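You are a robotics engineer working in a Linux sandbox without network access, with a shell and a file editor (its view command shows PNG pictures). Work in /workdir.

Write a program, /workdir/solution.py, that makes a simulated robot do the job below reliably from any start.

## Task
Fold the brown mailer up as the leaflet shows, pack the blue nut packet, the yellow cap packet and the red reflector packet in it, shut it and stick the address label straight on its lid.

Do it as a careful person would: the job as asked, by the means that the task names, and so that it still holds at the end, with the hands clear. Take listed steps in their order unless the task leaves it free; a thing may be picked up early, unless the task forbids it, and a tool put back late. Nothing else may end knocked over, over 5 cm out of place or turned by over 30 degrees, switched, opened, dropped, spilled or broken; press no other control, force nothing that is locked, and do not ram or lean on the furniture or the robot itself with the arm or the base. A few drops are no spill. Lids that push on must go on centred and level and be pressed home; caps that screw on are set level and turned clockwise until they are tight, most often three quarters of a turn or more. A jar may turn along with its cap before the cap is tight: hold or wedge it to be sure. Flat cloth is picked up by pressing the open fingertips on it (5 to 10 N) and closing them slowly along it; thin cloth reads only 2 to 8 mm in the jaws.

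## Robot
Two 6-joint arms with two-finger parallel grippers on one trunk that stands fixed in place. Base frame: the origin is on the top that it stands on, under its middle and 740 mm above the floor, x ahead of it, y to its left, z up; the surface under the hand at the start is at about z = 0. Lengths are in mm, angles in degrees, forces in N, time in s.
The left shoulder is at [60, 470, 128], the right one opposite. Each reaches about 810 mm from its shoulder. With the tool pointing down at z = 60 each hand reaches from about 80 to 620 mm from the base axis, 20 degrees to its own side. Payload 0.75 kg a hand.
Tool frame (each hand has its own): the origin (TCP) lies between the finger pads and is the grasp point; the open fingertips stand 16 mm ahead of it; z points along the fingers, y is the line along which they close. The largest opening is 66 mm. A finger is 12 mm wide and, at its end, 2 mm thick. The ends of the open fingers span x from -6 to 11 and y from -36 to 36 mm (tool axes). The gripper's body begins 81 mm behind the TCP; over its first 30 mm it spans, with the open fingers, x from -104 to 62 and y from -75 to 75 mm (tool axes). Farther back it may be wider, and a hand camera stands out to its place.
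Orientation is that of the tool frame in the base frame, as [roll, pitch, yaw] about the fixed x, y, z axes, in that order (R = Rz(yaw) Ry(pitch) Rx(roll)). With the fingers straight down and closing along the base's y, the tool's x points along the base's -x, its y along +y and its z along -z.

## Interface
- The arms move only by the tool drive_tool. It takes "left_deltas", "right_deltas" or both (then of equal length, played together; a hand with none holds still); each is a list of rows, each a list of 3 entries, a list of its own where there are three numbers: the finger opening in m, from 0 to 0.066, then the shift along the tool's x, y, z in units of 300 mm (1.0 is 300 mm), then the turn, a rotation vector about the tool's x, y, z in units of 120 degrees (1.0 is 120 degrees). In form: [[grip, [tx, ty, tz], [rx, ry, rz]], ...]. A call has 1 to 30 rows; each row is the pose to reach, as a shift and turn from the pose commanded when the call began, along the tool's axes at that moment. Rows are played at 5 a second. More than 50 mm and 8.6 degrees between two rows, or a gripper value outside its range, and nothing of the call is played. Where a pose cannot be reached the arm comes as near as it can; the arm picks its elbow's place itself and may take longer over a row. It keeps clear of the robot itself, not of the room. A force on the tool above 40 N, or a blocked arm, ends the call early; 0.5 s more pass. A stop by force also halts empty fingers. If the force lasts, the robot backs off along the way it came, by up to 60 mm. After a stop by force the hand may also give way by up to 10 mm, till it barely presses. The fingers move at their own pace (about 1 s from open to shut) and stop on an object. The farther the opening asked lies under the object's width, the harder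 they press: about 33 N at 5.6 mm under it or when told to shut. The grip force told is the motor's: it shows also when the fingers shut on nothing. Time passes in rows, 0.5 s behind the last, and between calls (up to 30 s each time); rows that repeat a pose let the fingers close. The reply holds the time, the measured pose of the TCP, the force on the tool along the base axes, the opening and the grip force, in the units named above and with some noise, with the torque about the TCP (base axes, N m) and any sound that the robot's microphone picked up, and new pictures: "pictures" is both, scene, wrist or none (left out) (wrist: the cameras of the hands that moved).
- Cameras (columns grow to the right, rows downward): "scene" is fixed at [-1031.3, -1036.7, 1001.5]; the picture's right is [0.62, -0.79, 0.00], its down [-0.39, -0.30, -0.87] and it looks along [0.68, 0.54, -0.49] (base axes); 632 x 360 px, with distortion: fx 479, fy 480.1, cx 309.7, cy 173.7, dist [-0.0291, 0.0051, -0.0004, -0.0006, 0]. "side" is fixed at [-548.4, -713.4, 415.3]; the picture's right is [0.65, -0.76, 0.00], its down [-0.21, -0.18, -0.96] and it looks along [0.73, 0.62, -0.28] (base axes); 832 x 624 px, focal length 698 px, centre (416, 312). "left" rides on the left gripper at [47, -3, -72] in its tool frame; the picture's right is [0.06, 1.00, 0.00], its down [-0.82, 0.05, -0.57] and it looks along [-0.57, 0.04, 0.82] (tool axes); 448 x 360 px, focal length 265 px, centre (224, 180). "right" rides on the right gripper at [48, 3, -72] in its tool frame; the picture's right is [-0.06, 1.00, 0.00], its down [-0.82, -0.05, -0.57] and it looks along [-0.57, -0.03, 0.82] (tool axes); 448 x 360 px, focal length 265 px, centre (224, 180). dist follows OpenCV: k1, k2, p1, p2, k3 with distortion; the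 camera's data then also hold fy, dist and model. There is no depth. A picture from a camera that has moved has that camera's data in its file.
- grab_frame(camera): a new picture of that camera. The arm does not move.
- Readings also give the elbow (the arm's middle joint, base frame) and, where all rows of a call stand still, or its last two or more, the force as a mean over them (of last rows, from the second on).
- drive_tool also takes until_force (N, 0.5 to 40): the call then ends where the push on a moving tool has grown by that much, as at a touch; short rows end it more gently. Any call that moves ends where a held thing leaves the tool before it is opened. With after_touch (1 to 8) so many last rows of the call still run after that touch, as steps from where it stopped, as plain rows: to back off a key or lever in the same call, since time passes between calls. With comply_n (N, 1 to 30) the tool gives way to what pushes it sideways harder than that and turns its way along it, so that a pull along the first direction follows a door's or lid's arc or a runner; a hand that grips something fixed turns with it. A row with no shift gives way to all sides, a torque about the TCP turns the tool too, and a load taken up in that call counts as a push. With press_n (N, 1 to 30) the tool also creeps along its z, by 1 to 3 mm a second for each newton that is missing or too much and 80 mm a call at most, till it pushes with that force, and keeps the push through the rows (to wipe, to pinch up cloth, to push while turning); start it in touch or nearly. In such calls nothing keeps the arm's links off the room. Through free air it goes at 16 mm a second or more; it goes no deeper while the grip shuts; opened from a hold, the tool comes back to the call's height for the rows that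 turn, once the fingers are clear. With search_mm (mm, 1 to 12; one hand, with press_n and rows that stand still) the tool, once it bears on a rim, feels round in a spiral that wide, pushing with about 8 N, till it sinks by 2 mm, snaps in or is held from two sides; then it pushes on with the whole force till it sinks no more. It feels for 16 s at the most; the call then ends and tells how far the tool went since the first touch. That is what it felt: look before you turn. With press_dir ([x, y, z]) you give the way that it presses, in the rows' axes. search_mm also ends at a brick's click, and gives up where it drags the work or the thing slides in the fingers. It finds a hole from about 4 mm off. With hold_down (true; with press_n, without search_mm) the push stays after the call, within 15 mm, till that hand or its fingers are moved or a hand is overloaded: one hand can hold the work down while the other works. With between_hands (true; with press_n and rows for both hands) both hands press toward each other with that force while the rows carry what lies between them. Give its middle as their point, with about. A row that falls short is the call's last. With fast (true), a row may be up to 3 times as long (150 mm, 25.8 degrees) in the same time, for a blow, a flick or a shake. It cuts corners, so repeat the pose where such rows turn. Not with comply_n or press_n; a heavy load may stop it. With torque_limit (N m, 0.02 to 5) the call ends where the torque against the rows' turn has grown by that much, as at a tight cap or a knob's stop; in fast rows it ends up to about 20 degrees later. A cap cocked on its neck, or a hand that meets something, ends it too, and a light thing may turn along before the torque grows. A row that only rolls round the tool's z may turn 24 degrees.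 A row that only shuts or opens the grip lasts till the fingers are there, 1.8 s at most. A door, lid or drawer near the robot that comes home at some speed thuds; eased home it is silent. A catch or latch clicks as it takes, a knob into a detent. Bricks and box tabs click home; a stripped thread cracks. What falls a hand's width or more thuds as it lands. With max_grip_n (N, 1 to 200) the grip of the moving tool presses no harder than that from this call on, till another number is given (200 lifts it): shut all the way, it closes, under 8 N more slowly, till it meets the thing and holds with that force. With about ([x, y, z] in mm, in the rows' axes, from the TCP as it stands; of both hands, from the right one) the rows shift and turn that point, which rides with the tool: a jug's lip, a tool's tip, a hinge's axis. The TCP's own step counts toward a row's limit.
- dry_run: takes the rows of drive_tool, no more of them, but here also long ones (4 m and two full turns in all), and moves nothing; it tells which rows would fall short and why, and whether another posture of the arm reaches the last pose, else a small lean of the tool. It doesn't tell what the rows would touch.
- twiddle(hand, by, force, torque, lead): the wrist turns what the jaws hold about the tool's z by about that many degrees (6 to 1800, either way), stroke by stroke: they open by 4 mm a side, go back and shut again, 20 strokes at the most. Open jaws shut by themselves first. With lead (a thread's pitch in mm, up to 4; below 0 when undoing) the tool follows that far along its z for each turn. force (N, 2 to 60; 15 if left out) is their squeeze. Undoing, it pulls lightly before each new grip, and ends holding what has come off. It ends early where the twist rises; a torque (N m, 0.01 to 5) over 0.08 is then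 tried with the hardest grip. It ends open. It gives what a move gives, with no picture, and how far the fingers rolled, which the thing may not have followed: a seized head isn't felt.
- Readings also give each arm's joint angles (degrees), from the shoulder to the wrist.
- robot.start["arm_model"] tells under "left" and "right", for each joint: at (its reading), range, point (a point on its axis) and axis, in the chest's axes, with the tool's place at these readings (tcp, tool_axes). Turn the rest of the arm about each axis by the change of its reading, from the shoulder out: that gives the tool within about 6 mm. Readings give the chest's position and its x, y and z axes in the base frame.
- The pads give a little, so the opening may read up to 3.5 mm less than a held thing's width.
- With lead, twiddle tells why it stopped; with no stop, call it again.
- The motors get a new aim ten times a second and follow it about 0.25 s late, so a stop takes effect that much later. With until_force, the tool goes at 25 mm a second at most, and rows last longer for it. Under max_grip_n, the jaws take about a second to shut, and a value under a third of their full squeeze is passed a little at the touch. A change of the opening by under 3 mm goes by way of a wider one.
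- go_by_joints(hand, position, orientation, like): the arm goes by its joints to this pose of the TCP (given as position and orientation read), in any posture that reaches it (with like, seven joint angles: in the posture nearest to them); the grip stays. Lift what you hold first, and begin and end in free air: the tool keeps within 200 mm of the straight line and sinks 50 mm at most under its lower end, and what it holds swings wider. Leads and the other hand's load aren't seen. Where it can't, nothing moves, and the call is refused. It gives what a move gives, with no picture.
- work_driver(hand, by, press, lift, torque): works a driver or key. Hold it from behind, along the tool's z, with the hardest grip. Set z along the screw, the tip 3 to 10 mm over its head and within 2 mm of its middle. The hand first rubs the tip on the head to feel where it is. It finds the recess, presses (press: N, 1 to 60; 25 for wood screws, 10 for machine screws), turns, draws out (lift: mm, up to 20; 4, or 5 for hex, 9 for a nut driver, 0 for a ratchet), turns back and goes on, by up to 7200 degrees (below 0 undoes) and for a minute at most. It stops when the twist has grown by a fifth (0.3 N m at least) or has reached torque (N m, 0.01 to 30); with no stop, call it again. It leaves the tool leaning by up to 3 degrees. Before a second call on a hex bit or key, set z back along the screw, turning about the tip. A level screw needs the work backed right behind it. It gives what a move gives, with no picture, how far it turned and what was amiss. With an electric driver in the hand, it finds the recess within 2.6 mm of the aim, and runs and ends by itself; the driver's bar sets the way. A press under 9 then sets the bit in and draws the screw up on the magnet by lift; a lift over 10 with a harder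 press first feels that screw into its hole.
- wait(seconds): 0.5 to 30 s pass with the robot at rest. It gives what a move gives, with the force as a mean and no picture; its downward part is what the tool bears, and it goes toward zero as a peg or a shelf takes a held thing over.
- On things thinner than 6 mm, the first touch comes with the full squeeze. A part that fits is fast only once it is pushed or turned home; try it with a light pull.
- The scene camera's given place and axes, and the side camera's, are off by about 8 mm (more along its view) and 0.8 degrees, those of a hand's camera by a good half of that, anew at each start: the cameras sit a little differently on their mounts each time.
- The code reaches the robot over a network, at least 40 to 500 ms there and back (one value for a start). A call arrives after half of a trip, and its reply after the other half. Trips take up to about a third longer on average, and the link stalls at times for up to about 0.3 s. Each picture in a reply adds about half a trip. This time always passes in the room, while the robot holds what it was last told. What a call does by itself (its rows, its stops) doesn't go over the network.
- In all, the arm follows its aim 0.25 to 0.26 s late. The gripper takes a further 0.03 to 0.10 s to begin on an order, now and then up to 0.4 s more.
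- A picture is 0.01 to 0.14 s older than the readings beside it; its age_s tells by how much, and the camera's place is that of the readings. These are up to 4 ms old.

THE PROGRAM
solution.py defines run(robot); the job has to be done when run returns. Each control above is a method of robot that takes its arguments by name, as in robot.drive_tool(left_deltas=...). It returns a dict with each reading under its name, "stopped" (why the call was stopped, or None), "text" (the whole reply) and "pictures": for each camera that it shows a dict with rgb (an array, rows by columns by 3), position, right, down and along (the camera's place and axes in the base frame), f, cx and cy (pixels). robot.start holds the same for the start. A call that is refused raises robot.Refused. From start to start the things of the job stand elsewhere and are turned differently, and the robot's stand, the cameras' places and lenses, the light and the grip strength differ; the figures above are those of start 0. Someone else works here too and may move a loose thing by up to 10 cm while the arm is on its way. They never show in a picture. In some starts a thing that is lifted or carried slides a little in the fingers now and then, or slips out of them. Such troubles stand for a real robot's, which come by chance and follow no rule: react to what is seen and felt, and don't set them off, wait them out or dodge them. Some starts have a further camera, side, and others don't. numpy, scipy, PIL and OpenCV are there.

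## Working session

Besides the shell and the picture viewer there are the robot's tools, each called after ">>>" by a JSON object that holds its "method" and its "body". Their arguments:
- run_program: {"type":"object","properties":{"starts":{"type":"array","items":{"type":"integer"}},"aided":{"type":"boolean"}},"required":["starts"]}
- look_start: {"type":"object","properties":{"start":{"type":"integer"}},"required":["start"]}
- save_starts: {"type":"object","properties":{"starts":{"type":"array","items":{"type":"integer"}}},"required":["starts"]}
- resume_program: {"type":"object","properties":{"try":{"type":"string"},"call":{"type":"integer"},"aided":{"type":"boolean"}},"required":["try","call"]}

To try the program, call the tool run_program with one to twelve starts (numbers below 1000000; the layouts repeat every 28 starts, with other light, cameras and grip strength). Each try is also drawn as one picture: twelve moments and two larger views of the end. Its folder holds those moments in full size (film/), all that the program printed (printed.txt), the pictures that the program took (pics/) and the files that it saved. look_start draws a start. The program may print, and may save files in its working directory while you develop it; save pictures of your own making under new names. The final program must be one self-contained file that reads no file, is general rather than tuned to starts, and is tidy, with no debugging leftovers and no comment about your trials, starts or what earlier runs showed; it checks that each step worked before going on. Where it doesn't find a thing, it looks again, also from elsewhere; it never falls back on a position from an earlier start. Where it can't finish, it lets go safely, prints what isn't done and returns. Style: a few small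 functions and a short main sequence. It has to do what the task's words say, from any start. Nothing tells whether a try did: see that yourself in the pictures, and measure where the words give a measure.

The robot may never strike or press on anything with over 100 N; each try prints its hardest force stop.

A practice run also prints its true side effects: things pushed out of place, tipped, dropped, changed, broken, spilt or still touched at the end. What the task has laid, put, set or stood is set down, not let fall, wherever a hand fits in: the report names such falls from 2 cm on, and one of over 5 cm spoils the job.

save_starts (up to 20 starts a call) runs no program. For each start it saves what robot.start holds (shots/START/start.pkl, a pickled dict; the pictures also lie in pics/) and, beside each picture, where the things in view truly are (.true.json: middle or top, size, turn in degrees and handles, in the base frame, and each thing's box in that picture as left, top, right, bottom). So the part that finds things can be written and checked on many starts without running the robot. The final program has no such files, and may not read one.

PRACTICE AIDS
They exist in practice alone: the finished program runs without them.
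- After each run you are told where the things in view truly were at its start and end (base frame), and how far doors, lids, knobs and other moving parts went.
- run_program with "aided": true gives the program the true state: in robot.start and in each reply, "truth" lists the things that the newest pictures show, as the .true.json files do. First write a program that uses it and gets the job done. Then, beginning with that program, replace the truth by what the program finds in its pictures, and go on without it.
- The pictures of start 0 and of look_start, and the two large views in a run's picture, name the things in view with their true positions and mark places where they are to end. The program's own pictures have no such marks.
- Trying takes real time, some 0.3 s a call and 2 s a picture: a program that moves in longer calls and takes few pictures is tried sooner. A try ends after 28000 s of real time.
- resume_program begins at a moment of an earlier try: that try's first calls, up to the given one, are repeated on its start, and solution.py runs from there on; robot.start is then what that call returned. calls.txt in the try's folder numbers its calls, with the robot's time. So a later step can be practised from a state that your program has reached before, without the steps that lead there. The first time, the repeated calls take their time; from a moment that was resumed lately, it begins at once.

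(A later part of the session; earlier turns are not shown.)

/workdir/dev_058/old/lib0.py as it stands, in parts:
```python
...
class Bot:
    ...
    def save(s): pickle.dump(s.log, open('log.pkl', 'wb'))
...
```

View /workdir/runs/061_start170/film.png

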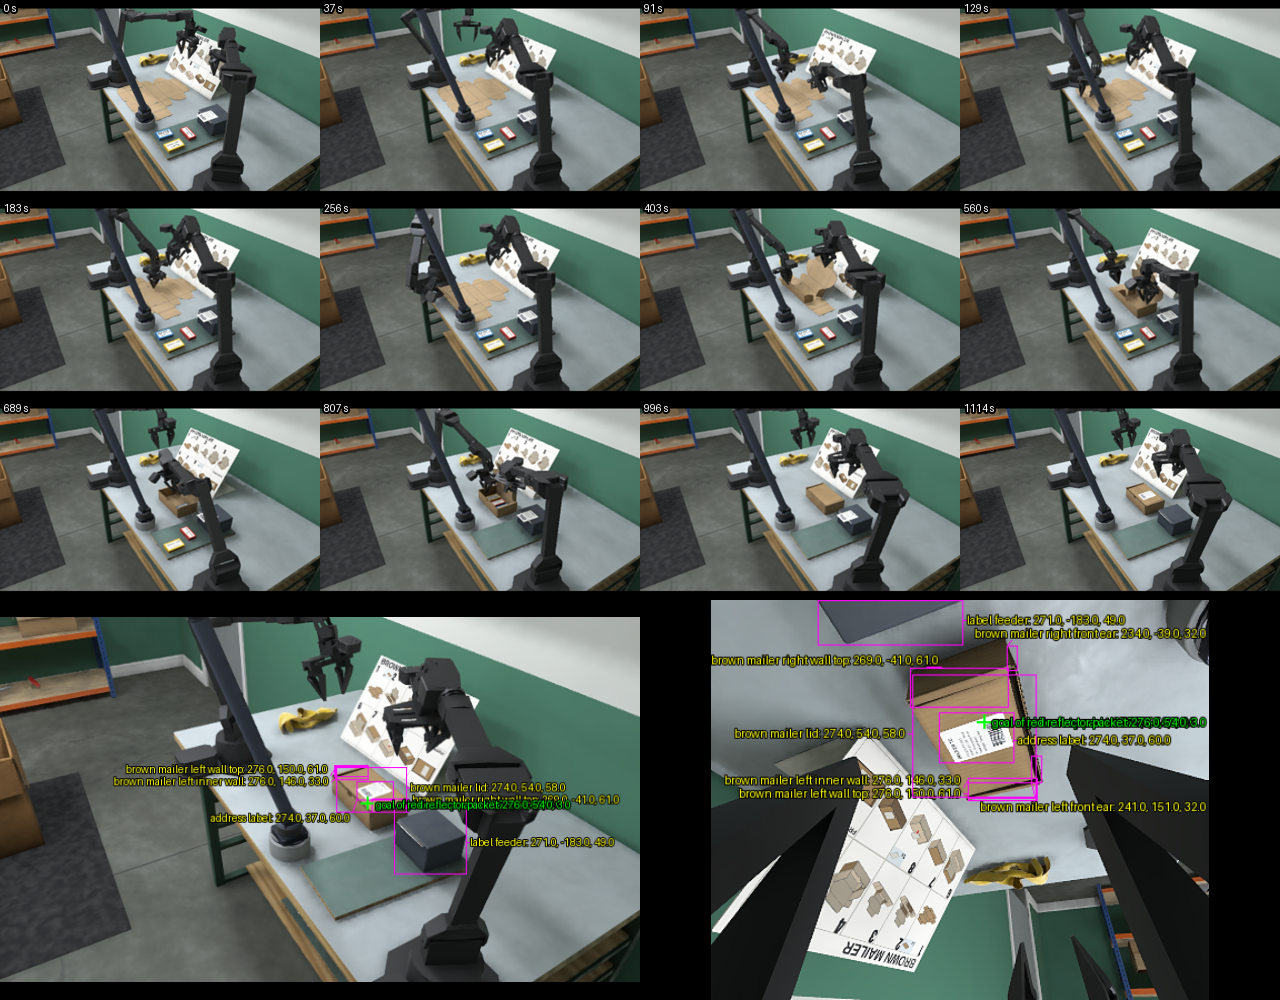

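```bash
cd /workdir; ls runs/061_start170 runs/061_start170/film; for s in $(seq 165 176); do echo "== $s"; cat runs/061_start$s/printed.txt; done; cp solution.py final_061.py
```

```text
runs/061_start170:
calls.txt
film
film.png
pics
printed.txt
solution.py

runs/061_start170/film:
00_0s.png
01_37s.png
02_91s.png
03_129s.png
04_183s.png
05_256s.png
06_403s.png
07_560s.png
08_689s.png
09_807s.png
10_996s.png
11_1114s.png
== 165
The mailer is packed, shut and labelled.
== 166
The mailer is packed, shut and labelled.
== 167
front wall: the front flap would not lift
The mailer is packed, shut and labelled.
== 168
The mailer is packed, shut and labelled.
== 169
yellow packet: stopped in row 3 (right hand): the held thing left the tool; the commanded pose is now the measured one
The mailer is packed, shut and labelled.
== 170
front wall: stopped in row 14 (left hand): the held thing left the tool; the commanded pose is now the measured one
front wall: the fingers shut on nothing
The mailer is packed, shut and labelled.
== 171
The mailer is packed, shut and labelled.
== 172
The mailer is packed, shut and labelled.
== 173
The mailer is packed, shut and labelled.
== 174
The mailer is packed, shut and labelled.
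== 175
The mailer is packed, shut and labelled.
== 176
The mailer is packed, shut and labelled.
```

```bash
cd /workdir; ls runs/061_start170/pics | tail -8; python3 - <<'E'
import glob,os
from PIL import Image, ImageDraw
tiles=[]
for s in range(165,177):
    f=sorted(glob.glob(f'runs/061_start{s}/pics/*_right.png'))[-1]
    im=Image.open(f).convert('RGB').resize((400,321))
    ImageDraw.Draw(im).text((4,4),f'{s} {os.path.basename(f)}',fill=(255,0,0))
    tiles.append(im)
W=Image.new('RGB',(1600,963))
for i,t in enumerate(tiles): W.paste(t,((i%4)*400,(i//4)*321))
W.save('ends_061.png')
E
grep -n -i -E "open\(|pickle|imwrite|\.save\(|truth|debug|TODO|start [0-9]|run [0-9]|earlier|trial" solution.py; grep -n "^import\|^from" solution.py; grep -n "print(" solution.py; python3 -m pyflakes solution.py 2>&1 | head
```

```text
544_left.json
544_left.png
568_left.json
568_left.png
573_left.json
573_left.png
573_right.json
573_right.png
1:import copy
2:import re
3:from contextlib import suppress
4:from typing import NamedTuple
6:import cv2
7:import numpy as np
8:from scipy.spatial.transform import Rotation
1732:            print(f'{name}: {trouble}')
1748:        print(trouble)
1750:    print('Not done: ' + ', '.join(name for name, _, _ in to_do) if to_do else 'The mailer is packed, shut and labelled.')
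python3.13: No module named pyflakes
```

View /workdir/ends_061.png

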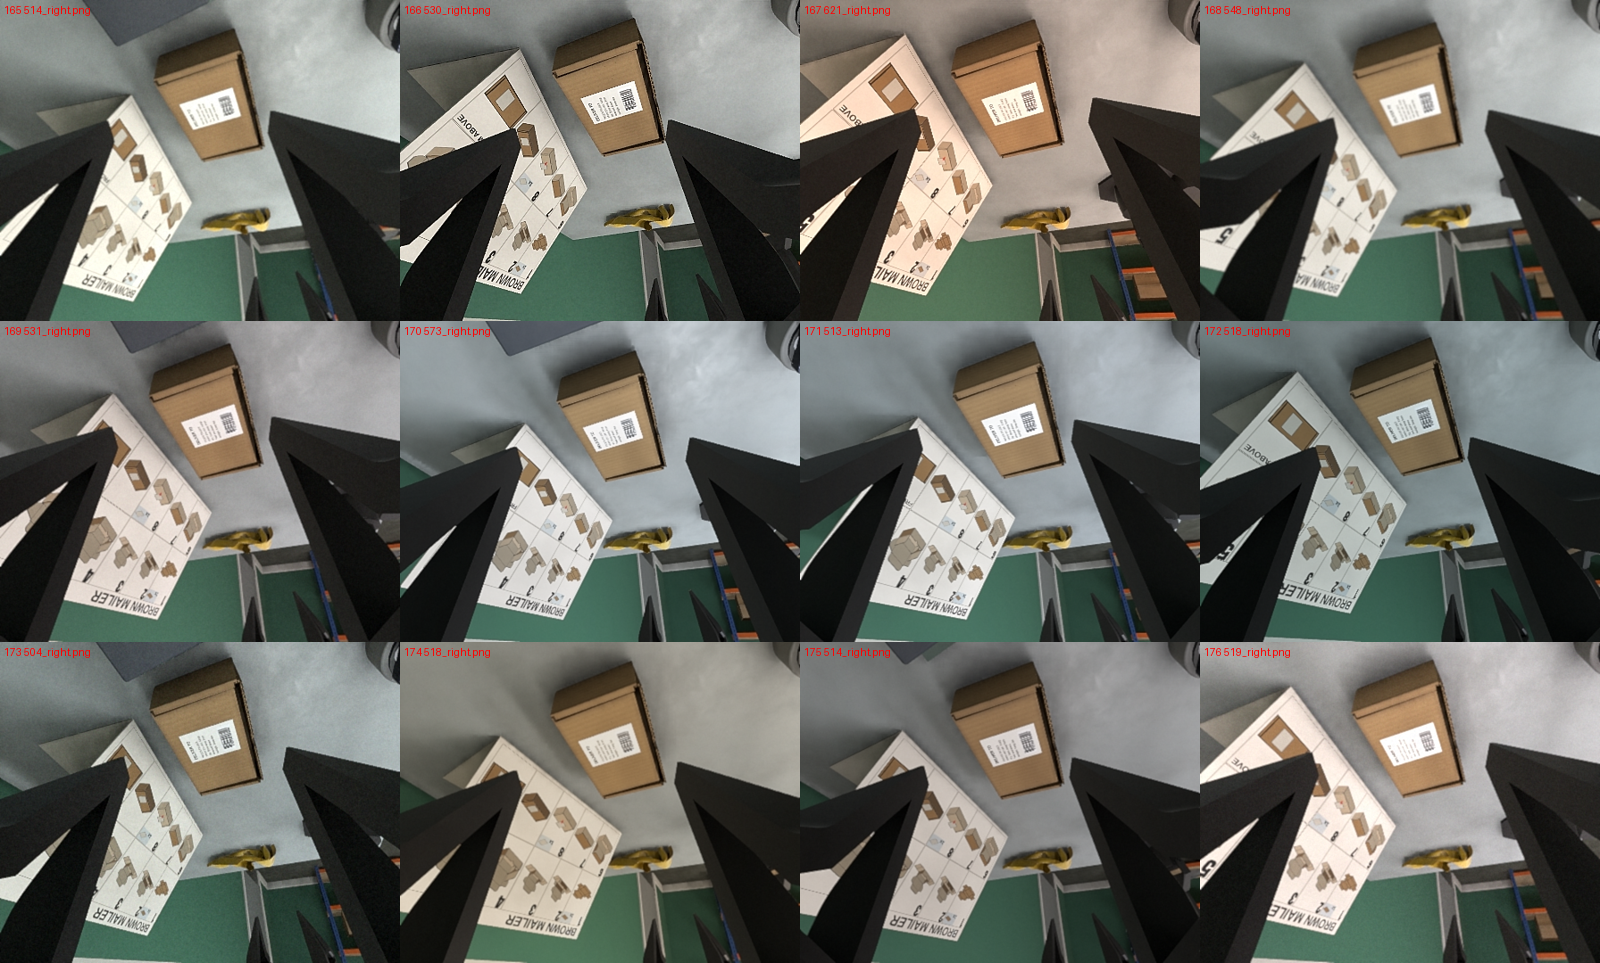

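```bash
cd /workdir; sed -n 1,40p solution.py; echo ...; sed -n 1590,1750p solution.py
```

```text
import copy
import re
from contextlib import suppress
from typing import NamedTuple

import cv2
import numpy as np
from scipy.spatial.transform import Rotation

# ---------------------------------------------------------------- geometry (mm, degrees)

AXES = {'x': (1., 0., 0.), 'y': (0., 1., 0.), 'z': (0., 0., 1.)}


def unit(v):
    v = np.asarray(v, float)
    return v / np.linalg.norm(v)


def turn(axis, degrees, about=(0, 0, 0)):
    """The 4x4 transform that turns about an axis through a point."""
    T = np.eye(4)
    T[:3, :3] = cv2.Rodrigues(unit(AXES[axis] if isinstance(axis, str) else axis) * np.radians(degrees))[0]
    T[:3, 3] = about - T[:3, :3] @ about
    return T


def shift(x, y, z):
    T = np.eye(4)
    T[:3, 3] = x, y, z
    return T


def twist(v):
    """The transform of three shifts and a rotation vector."""
    T = shift(*v[:3])
    T[:3, :3] = cv2.Rodrigues(np.radians(v[3:6]))[0]
    return T


...
def take_label(rig, label):
    """Pinches the end that stands out from the feeder, and peels the label off. Gives the hand's turn away from the post."""
    arm = rig.right
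    locate(rig, label, 87, ((220, -200), (180, -130), (250, -270)))
    if not follow(label, peer(rig, arm, label.place[:3].copy(), 170), (8, 8, 3, 8, .01)):
        raise Trouble('the label is not clearly seen')
    label.place[3] = (label.place[3] + 90) % 180 - 90
    askew = turn('y', np.interp(label.place[1], (-190, -150), (0, -12)), TIP)
    grasp = label.pose @ label_hand(20) @ askew
    travel(rig, arm, back(grasp, 45), grip=30, over=190)
    rig.go(arm, back(grasp, 32), free=True)
    rig.go(arm, grasp, mm=10)
    rig.grip(arm, 0, 5)
    rig.go(arm, *[label.pose @ label_hand(20, x - 26, z) @ askew for x, z in ((1, 8), (4, 20), (9, 35), (12, 60))], mm=4)
    rig.go(arm, label.pose @ label_hand(31, 50, 80) @ askew, mm=15)
    return askew


def over_lid(rig, box):
    """The left hand's view from straight above the label's place."""
    eye, target = apply(box.pose, [(35, 66, 278), LABEL_SPOT + (10, 0, 0)])
    travel(rig, rig.left, looking(rig.left, eye, target, -80), grip=OPEN, over=200)
    return rig.views(rig.left)[0]


def regrip(rig, box, label, askew):
    """The tool's turn and shift on the label, as the other hand's camera sees them."""
    hinge, view = label_hand(-6, 0), over_lid(rig, box)
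    label.frame = rig.right.pose @ inv(hinge @ askew)
    for label.place[:] in ((26, 0, 0, 0, 0), (36, 0, 0, 0, 0), (26, 12, 0, 0, 0), (26, -12, 0, 0, 0), (16, 0, 0, 0, 0)):
        if follow(label, view, (5, 5, 1, 8, 3), (22, 14, 8, 5, 3)):
            x, y, _, yaw, _ = label.place
            return inv(hinge) @ inv(planar(x, y, yaw) @ shift(-26, 0, 0)) @ hinge @ askew
    raise Trouble('the label is not in the fingers')


def on_label(box, x, y, z=0.):
    return box.pose @ thumb(LABEL_SPOT[0] + x, LABEL_SPOT[1] + y, z)


def lay_label(rig, box, label):
    """Sets the label's far end on the lid, rolls the rest down and lets go of it while the other hand holds it there."""
    helper, arm = rig.arms
    askew = take_label(rig, label)
    if not look(rig, box, helper):
        inspect(rig, box, helper)
    spot_on_lid = box.pose @ shift(*LABEL_SPOT)
    travel(rig, arm, spot_on_lid @ label_hand(31, -14, 58) @ askew, over=170, gently=True)
    askew = regrip(rig, box, label, askew)
    way_down = ((31, -13.5, 50), (31, -13.5, 40), (32, -19, 31), (34, -23.5, 21), (37, -26.5, 12), (40, -28, 6))
    path = [spot_on_lid @ label_hand(*at) @ askew for at in way_down]
    rig.go(arm, path[0], free=True, mm=10)
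    box.labelled = True
    rig.go(arm, *path[1:], mm=3)
    press(rig, helper, on_label(box, 22, 0), 11, over=200, excess=14)
    rig.go(arm, *[(shift(*box.way(.32 * gap, 0, .38 * gap)) @ path[-1], None, gap) for gap in (4, 8, 8)])
    rig.go(arm, *[shift(*box.way(*way)) @ arm.goal for way in ((-8, 0, 0), (-24, 0, 3))], mm=3)
    rig.go(arm, shift(*box.way(0, -60, 50)) @ arm.goal, shift(*box.way(40, -170, 90)) @ arm.goal)
    let_up(rig, helper, mm=12)


def stick_label(rig, box, label):
    """Lays the label on the lid and dabs it flat."""
    if box.labelled:
        travel(rig, rig.left, on_label(box, 22, 0, 20), grip=0)
    else:
        lay_label(rig, box, label)
    for x, y in ((8, 0), (-6, 0), (-20, 0), (-34, 0), (-33, 20), (-33, -20), (0, -20), (0, 20), (35, 20), (35, 0), (35, -20)):
        lifted, down = on_label(box, x, y, 11), on_label(box, x, y)
        rig.go(rig.left, lifted, down, (down, -6 * UP), (down, 0 * UP), lifted, mm=8)
    box.expect(3, lid=92, tuck=86)
    check_label(rig, box, label)


def check_label(rig, box, label):
    """Finds the label on the lid."""
    view = over_lid(rig, box)
    track(box, [view])
    box.unsure['lid'] = 15
    label.frame, label.place[:] = box.pose, (*LABEL_SPOT, 0, 0)
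    if not follow(label, view, (8, 8, 1, 8, .01), (22, 14, 8, 5, 3)):
        label.put(np.eye(4))
        raise Trouble('the label is not on the lid')


def labelled(box, label):
    """Whether the label lies straight at its place on the shut lid."""
    off = apply(inv(box.pose), label.pose[:3, 3]) - LABEL_SPOT
    askew = (np.degrees(np.arctan2(label.pose[1, 0], label.pose[0, 0])) - box.place[2] + 90) % 180 - 90
    return box.labelled and np.abs(off).max() < 15 and abs(askew) < 5 and box.angles['lid'] > 82


# ---------------------------------------------------------------- the job

TRIES = 5


def withdraw(rig):
    """Lets go of the mailer after a step that failed."""
    for arm in rig.arms:
        arm.bearing = 0
        if arm.goal[2, 3] < 215:
            with suppress(Trouble):
                rig.grip(arm, min(max(arm.gap + 20, 30), OPEN), push=0 * UP, max_grip_n=200)
            for way_out in (back(arm.goal, 60), aloft(arm, arm.goal, arm.goal[2, 3] + 60)):
                with suppress(Trouble):
                    rig.go(arm, way_out)
                    break


def plan(rig, box):
    """The steps: what each is called, what does it, and what shows that it is done."""
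    left, right = rig.arms
    label = Slab('address label', (80, 56, 0))
    blue = Slab('blue nut packet', (70, 45, 16), (209, 12, .33))
    yellow = Slab('yellow cap packet', (80, 46, 16), (45, 6, .47))
    red = Slab('red reflector packet', (75, 40, 16), (1, 10, .38))

    def bent(angle, *names):
        return lambda: all(box.angles[name] > angle for name in names)
    return (
        ('front wall', lambda: front_wall(rig, box), bent(68, 'front')),
        ('back wall', lambda: back_wall(rig, box), bent(64, 'back')),
        ('right ears', lambda: ears(rig, box, right), bent(72, 'right_back_ear', 'right_front_ear')),
        ('right wall', lambda: right_wall(rig, box), lambda: 'right' in box.locked),
        ('left ears', lambda: ears(rig, box, left), bent(72, 'left_back_ear', 'left_front_ear')),
        ('left wall', lambda: left_wall(rig, box), lambda: 'left' in box.locked),
        ('blue packet', lambda: pack(rig, box, blue, -1), lambda: packed(box, blue, -1)),
        ('yellow packet', lambda: pack(rig, box, yellow, 1), lambda: packed(box, yellow, 1)),
        ('red packet', lambda: pack(rig, box, red, 0), lambda: packed(box, red, 0)),
        ('right wing', lambda: wing(rig, box, right), bent(78, 'right_wing')),
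        ('left wing', lambda: wing(rig, box, left), bent(78, 'left_wing')),
        ('tuck flap', lambda: tuck(rig, box), lambda: box.angles['tuck'] > 44 and box.angles['lid'] > 15),
        ('lid', lambda: shut(rig, box), bent(84, 'lid')),
        ('label', lambda: stick_label(rig, box, label), lambda: labelled(box, label)))


def attempt(rig, box, name, do, done):
    for _ in range(TRIES):
        try:
            do()
        except Trouble as trouble:
            print(f'{name}: {trouble}')
            withdraw(rig)
        inspect(rig, box)
        if done():
            return True
    return False


def run(robot):
    rig, box = Rig(robot), Box()
    to_do = list(plan(rig, box))
    try:
        survey(rig, box)
        while to_do and attempt(rig, box, *to_do[0]):
            del to_do[0]
    except Trouble as trouble:
        print(trouble)
        withdraw(rig)
    print('Not done: ' + ', '.join(name for name, _, _ in to_do) if to_do else 'The mailer is packed, shut and labelled.')
```

```bash
cd /workdir; cmp solution.py runs/061_start176/solution.py && echo "solution.py is the file that ran"
```

```text
solution.py is the file that ran
```

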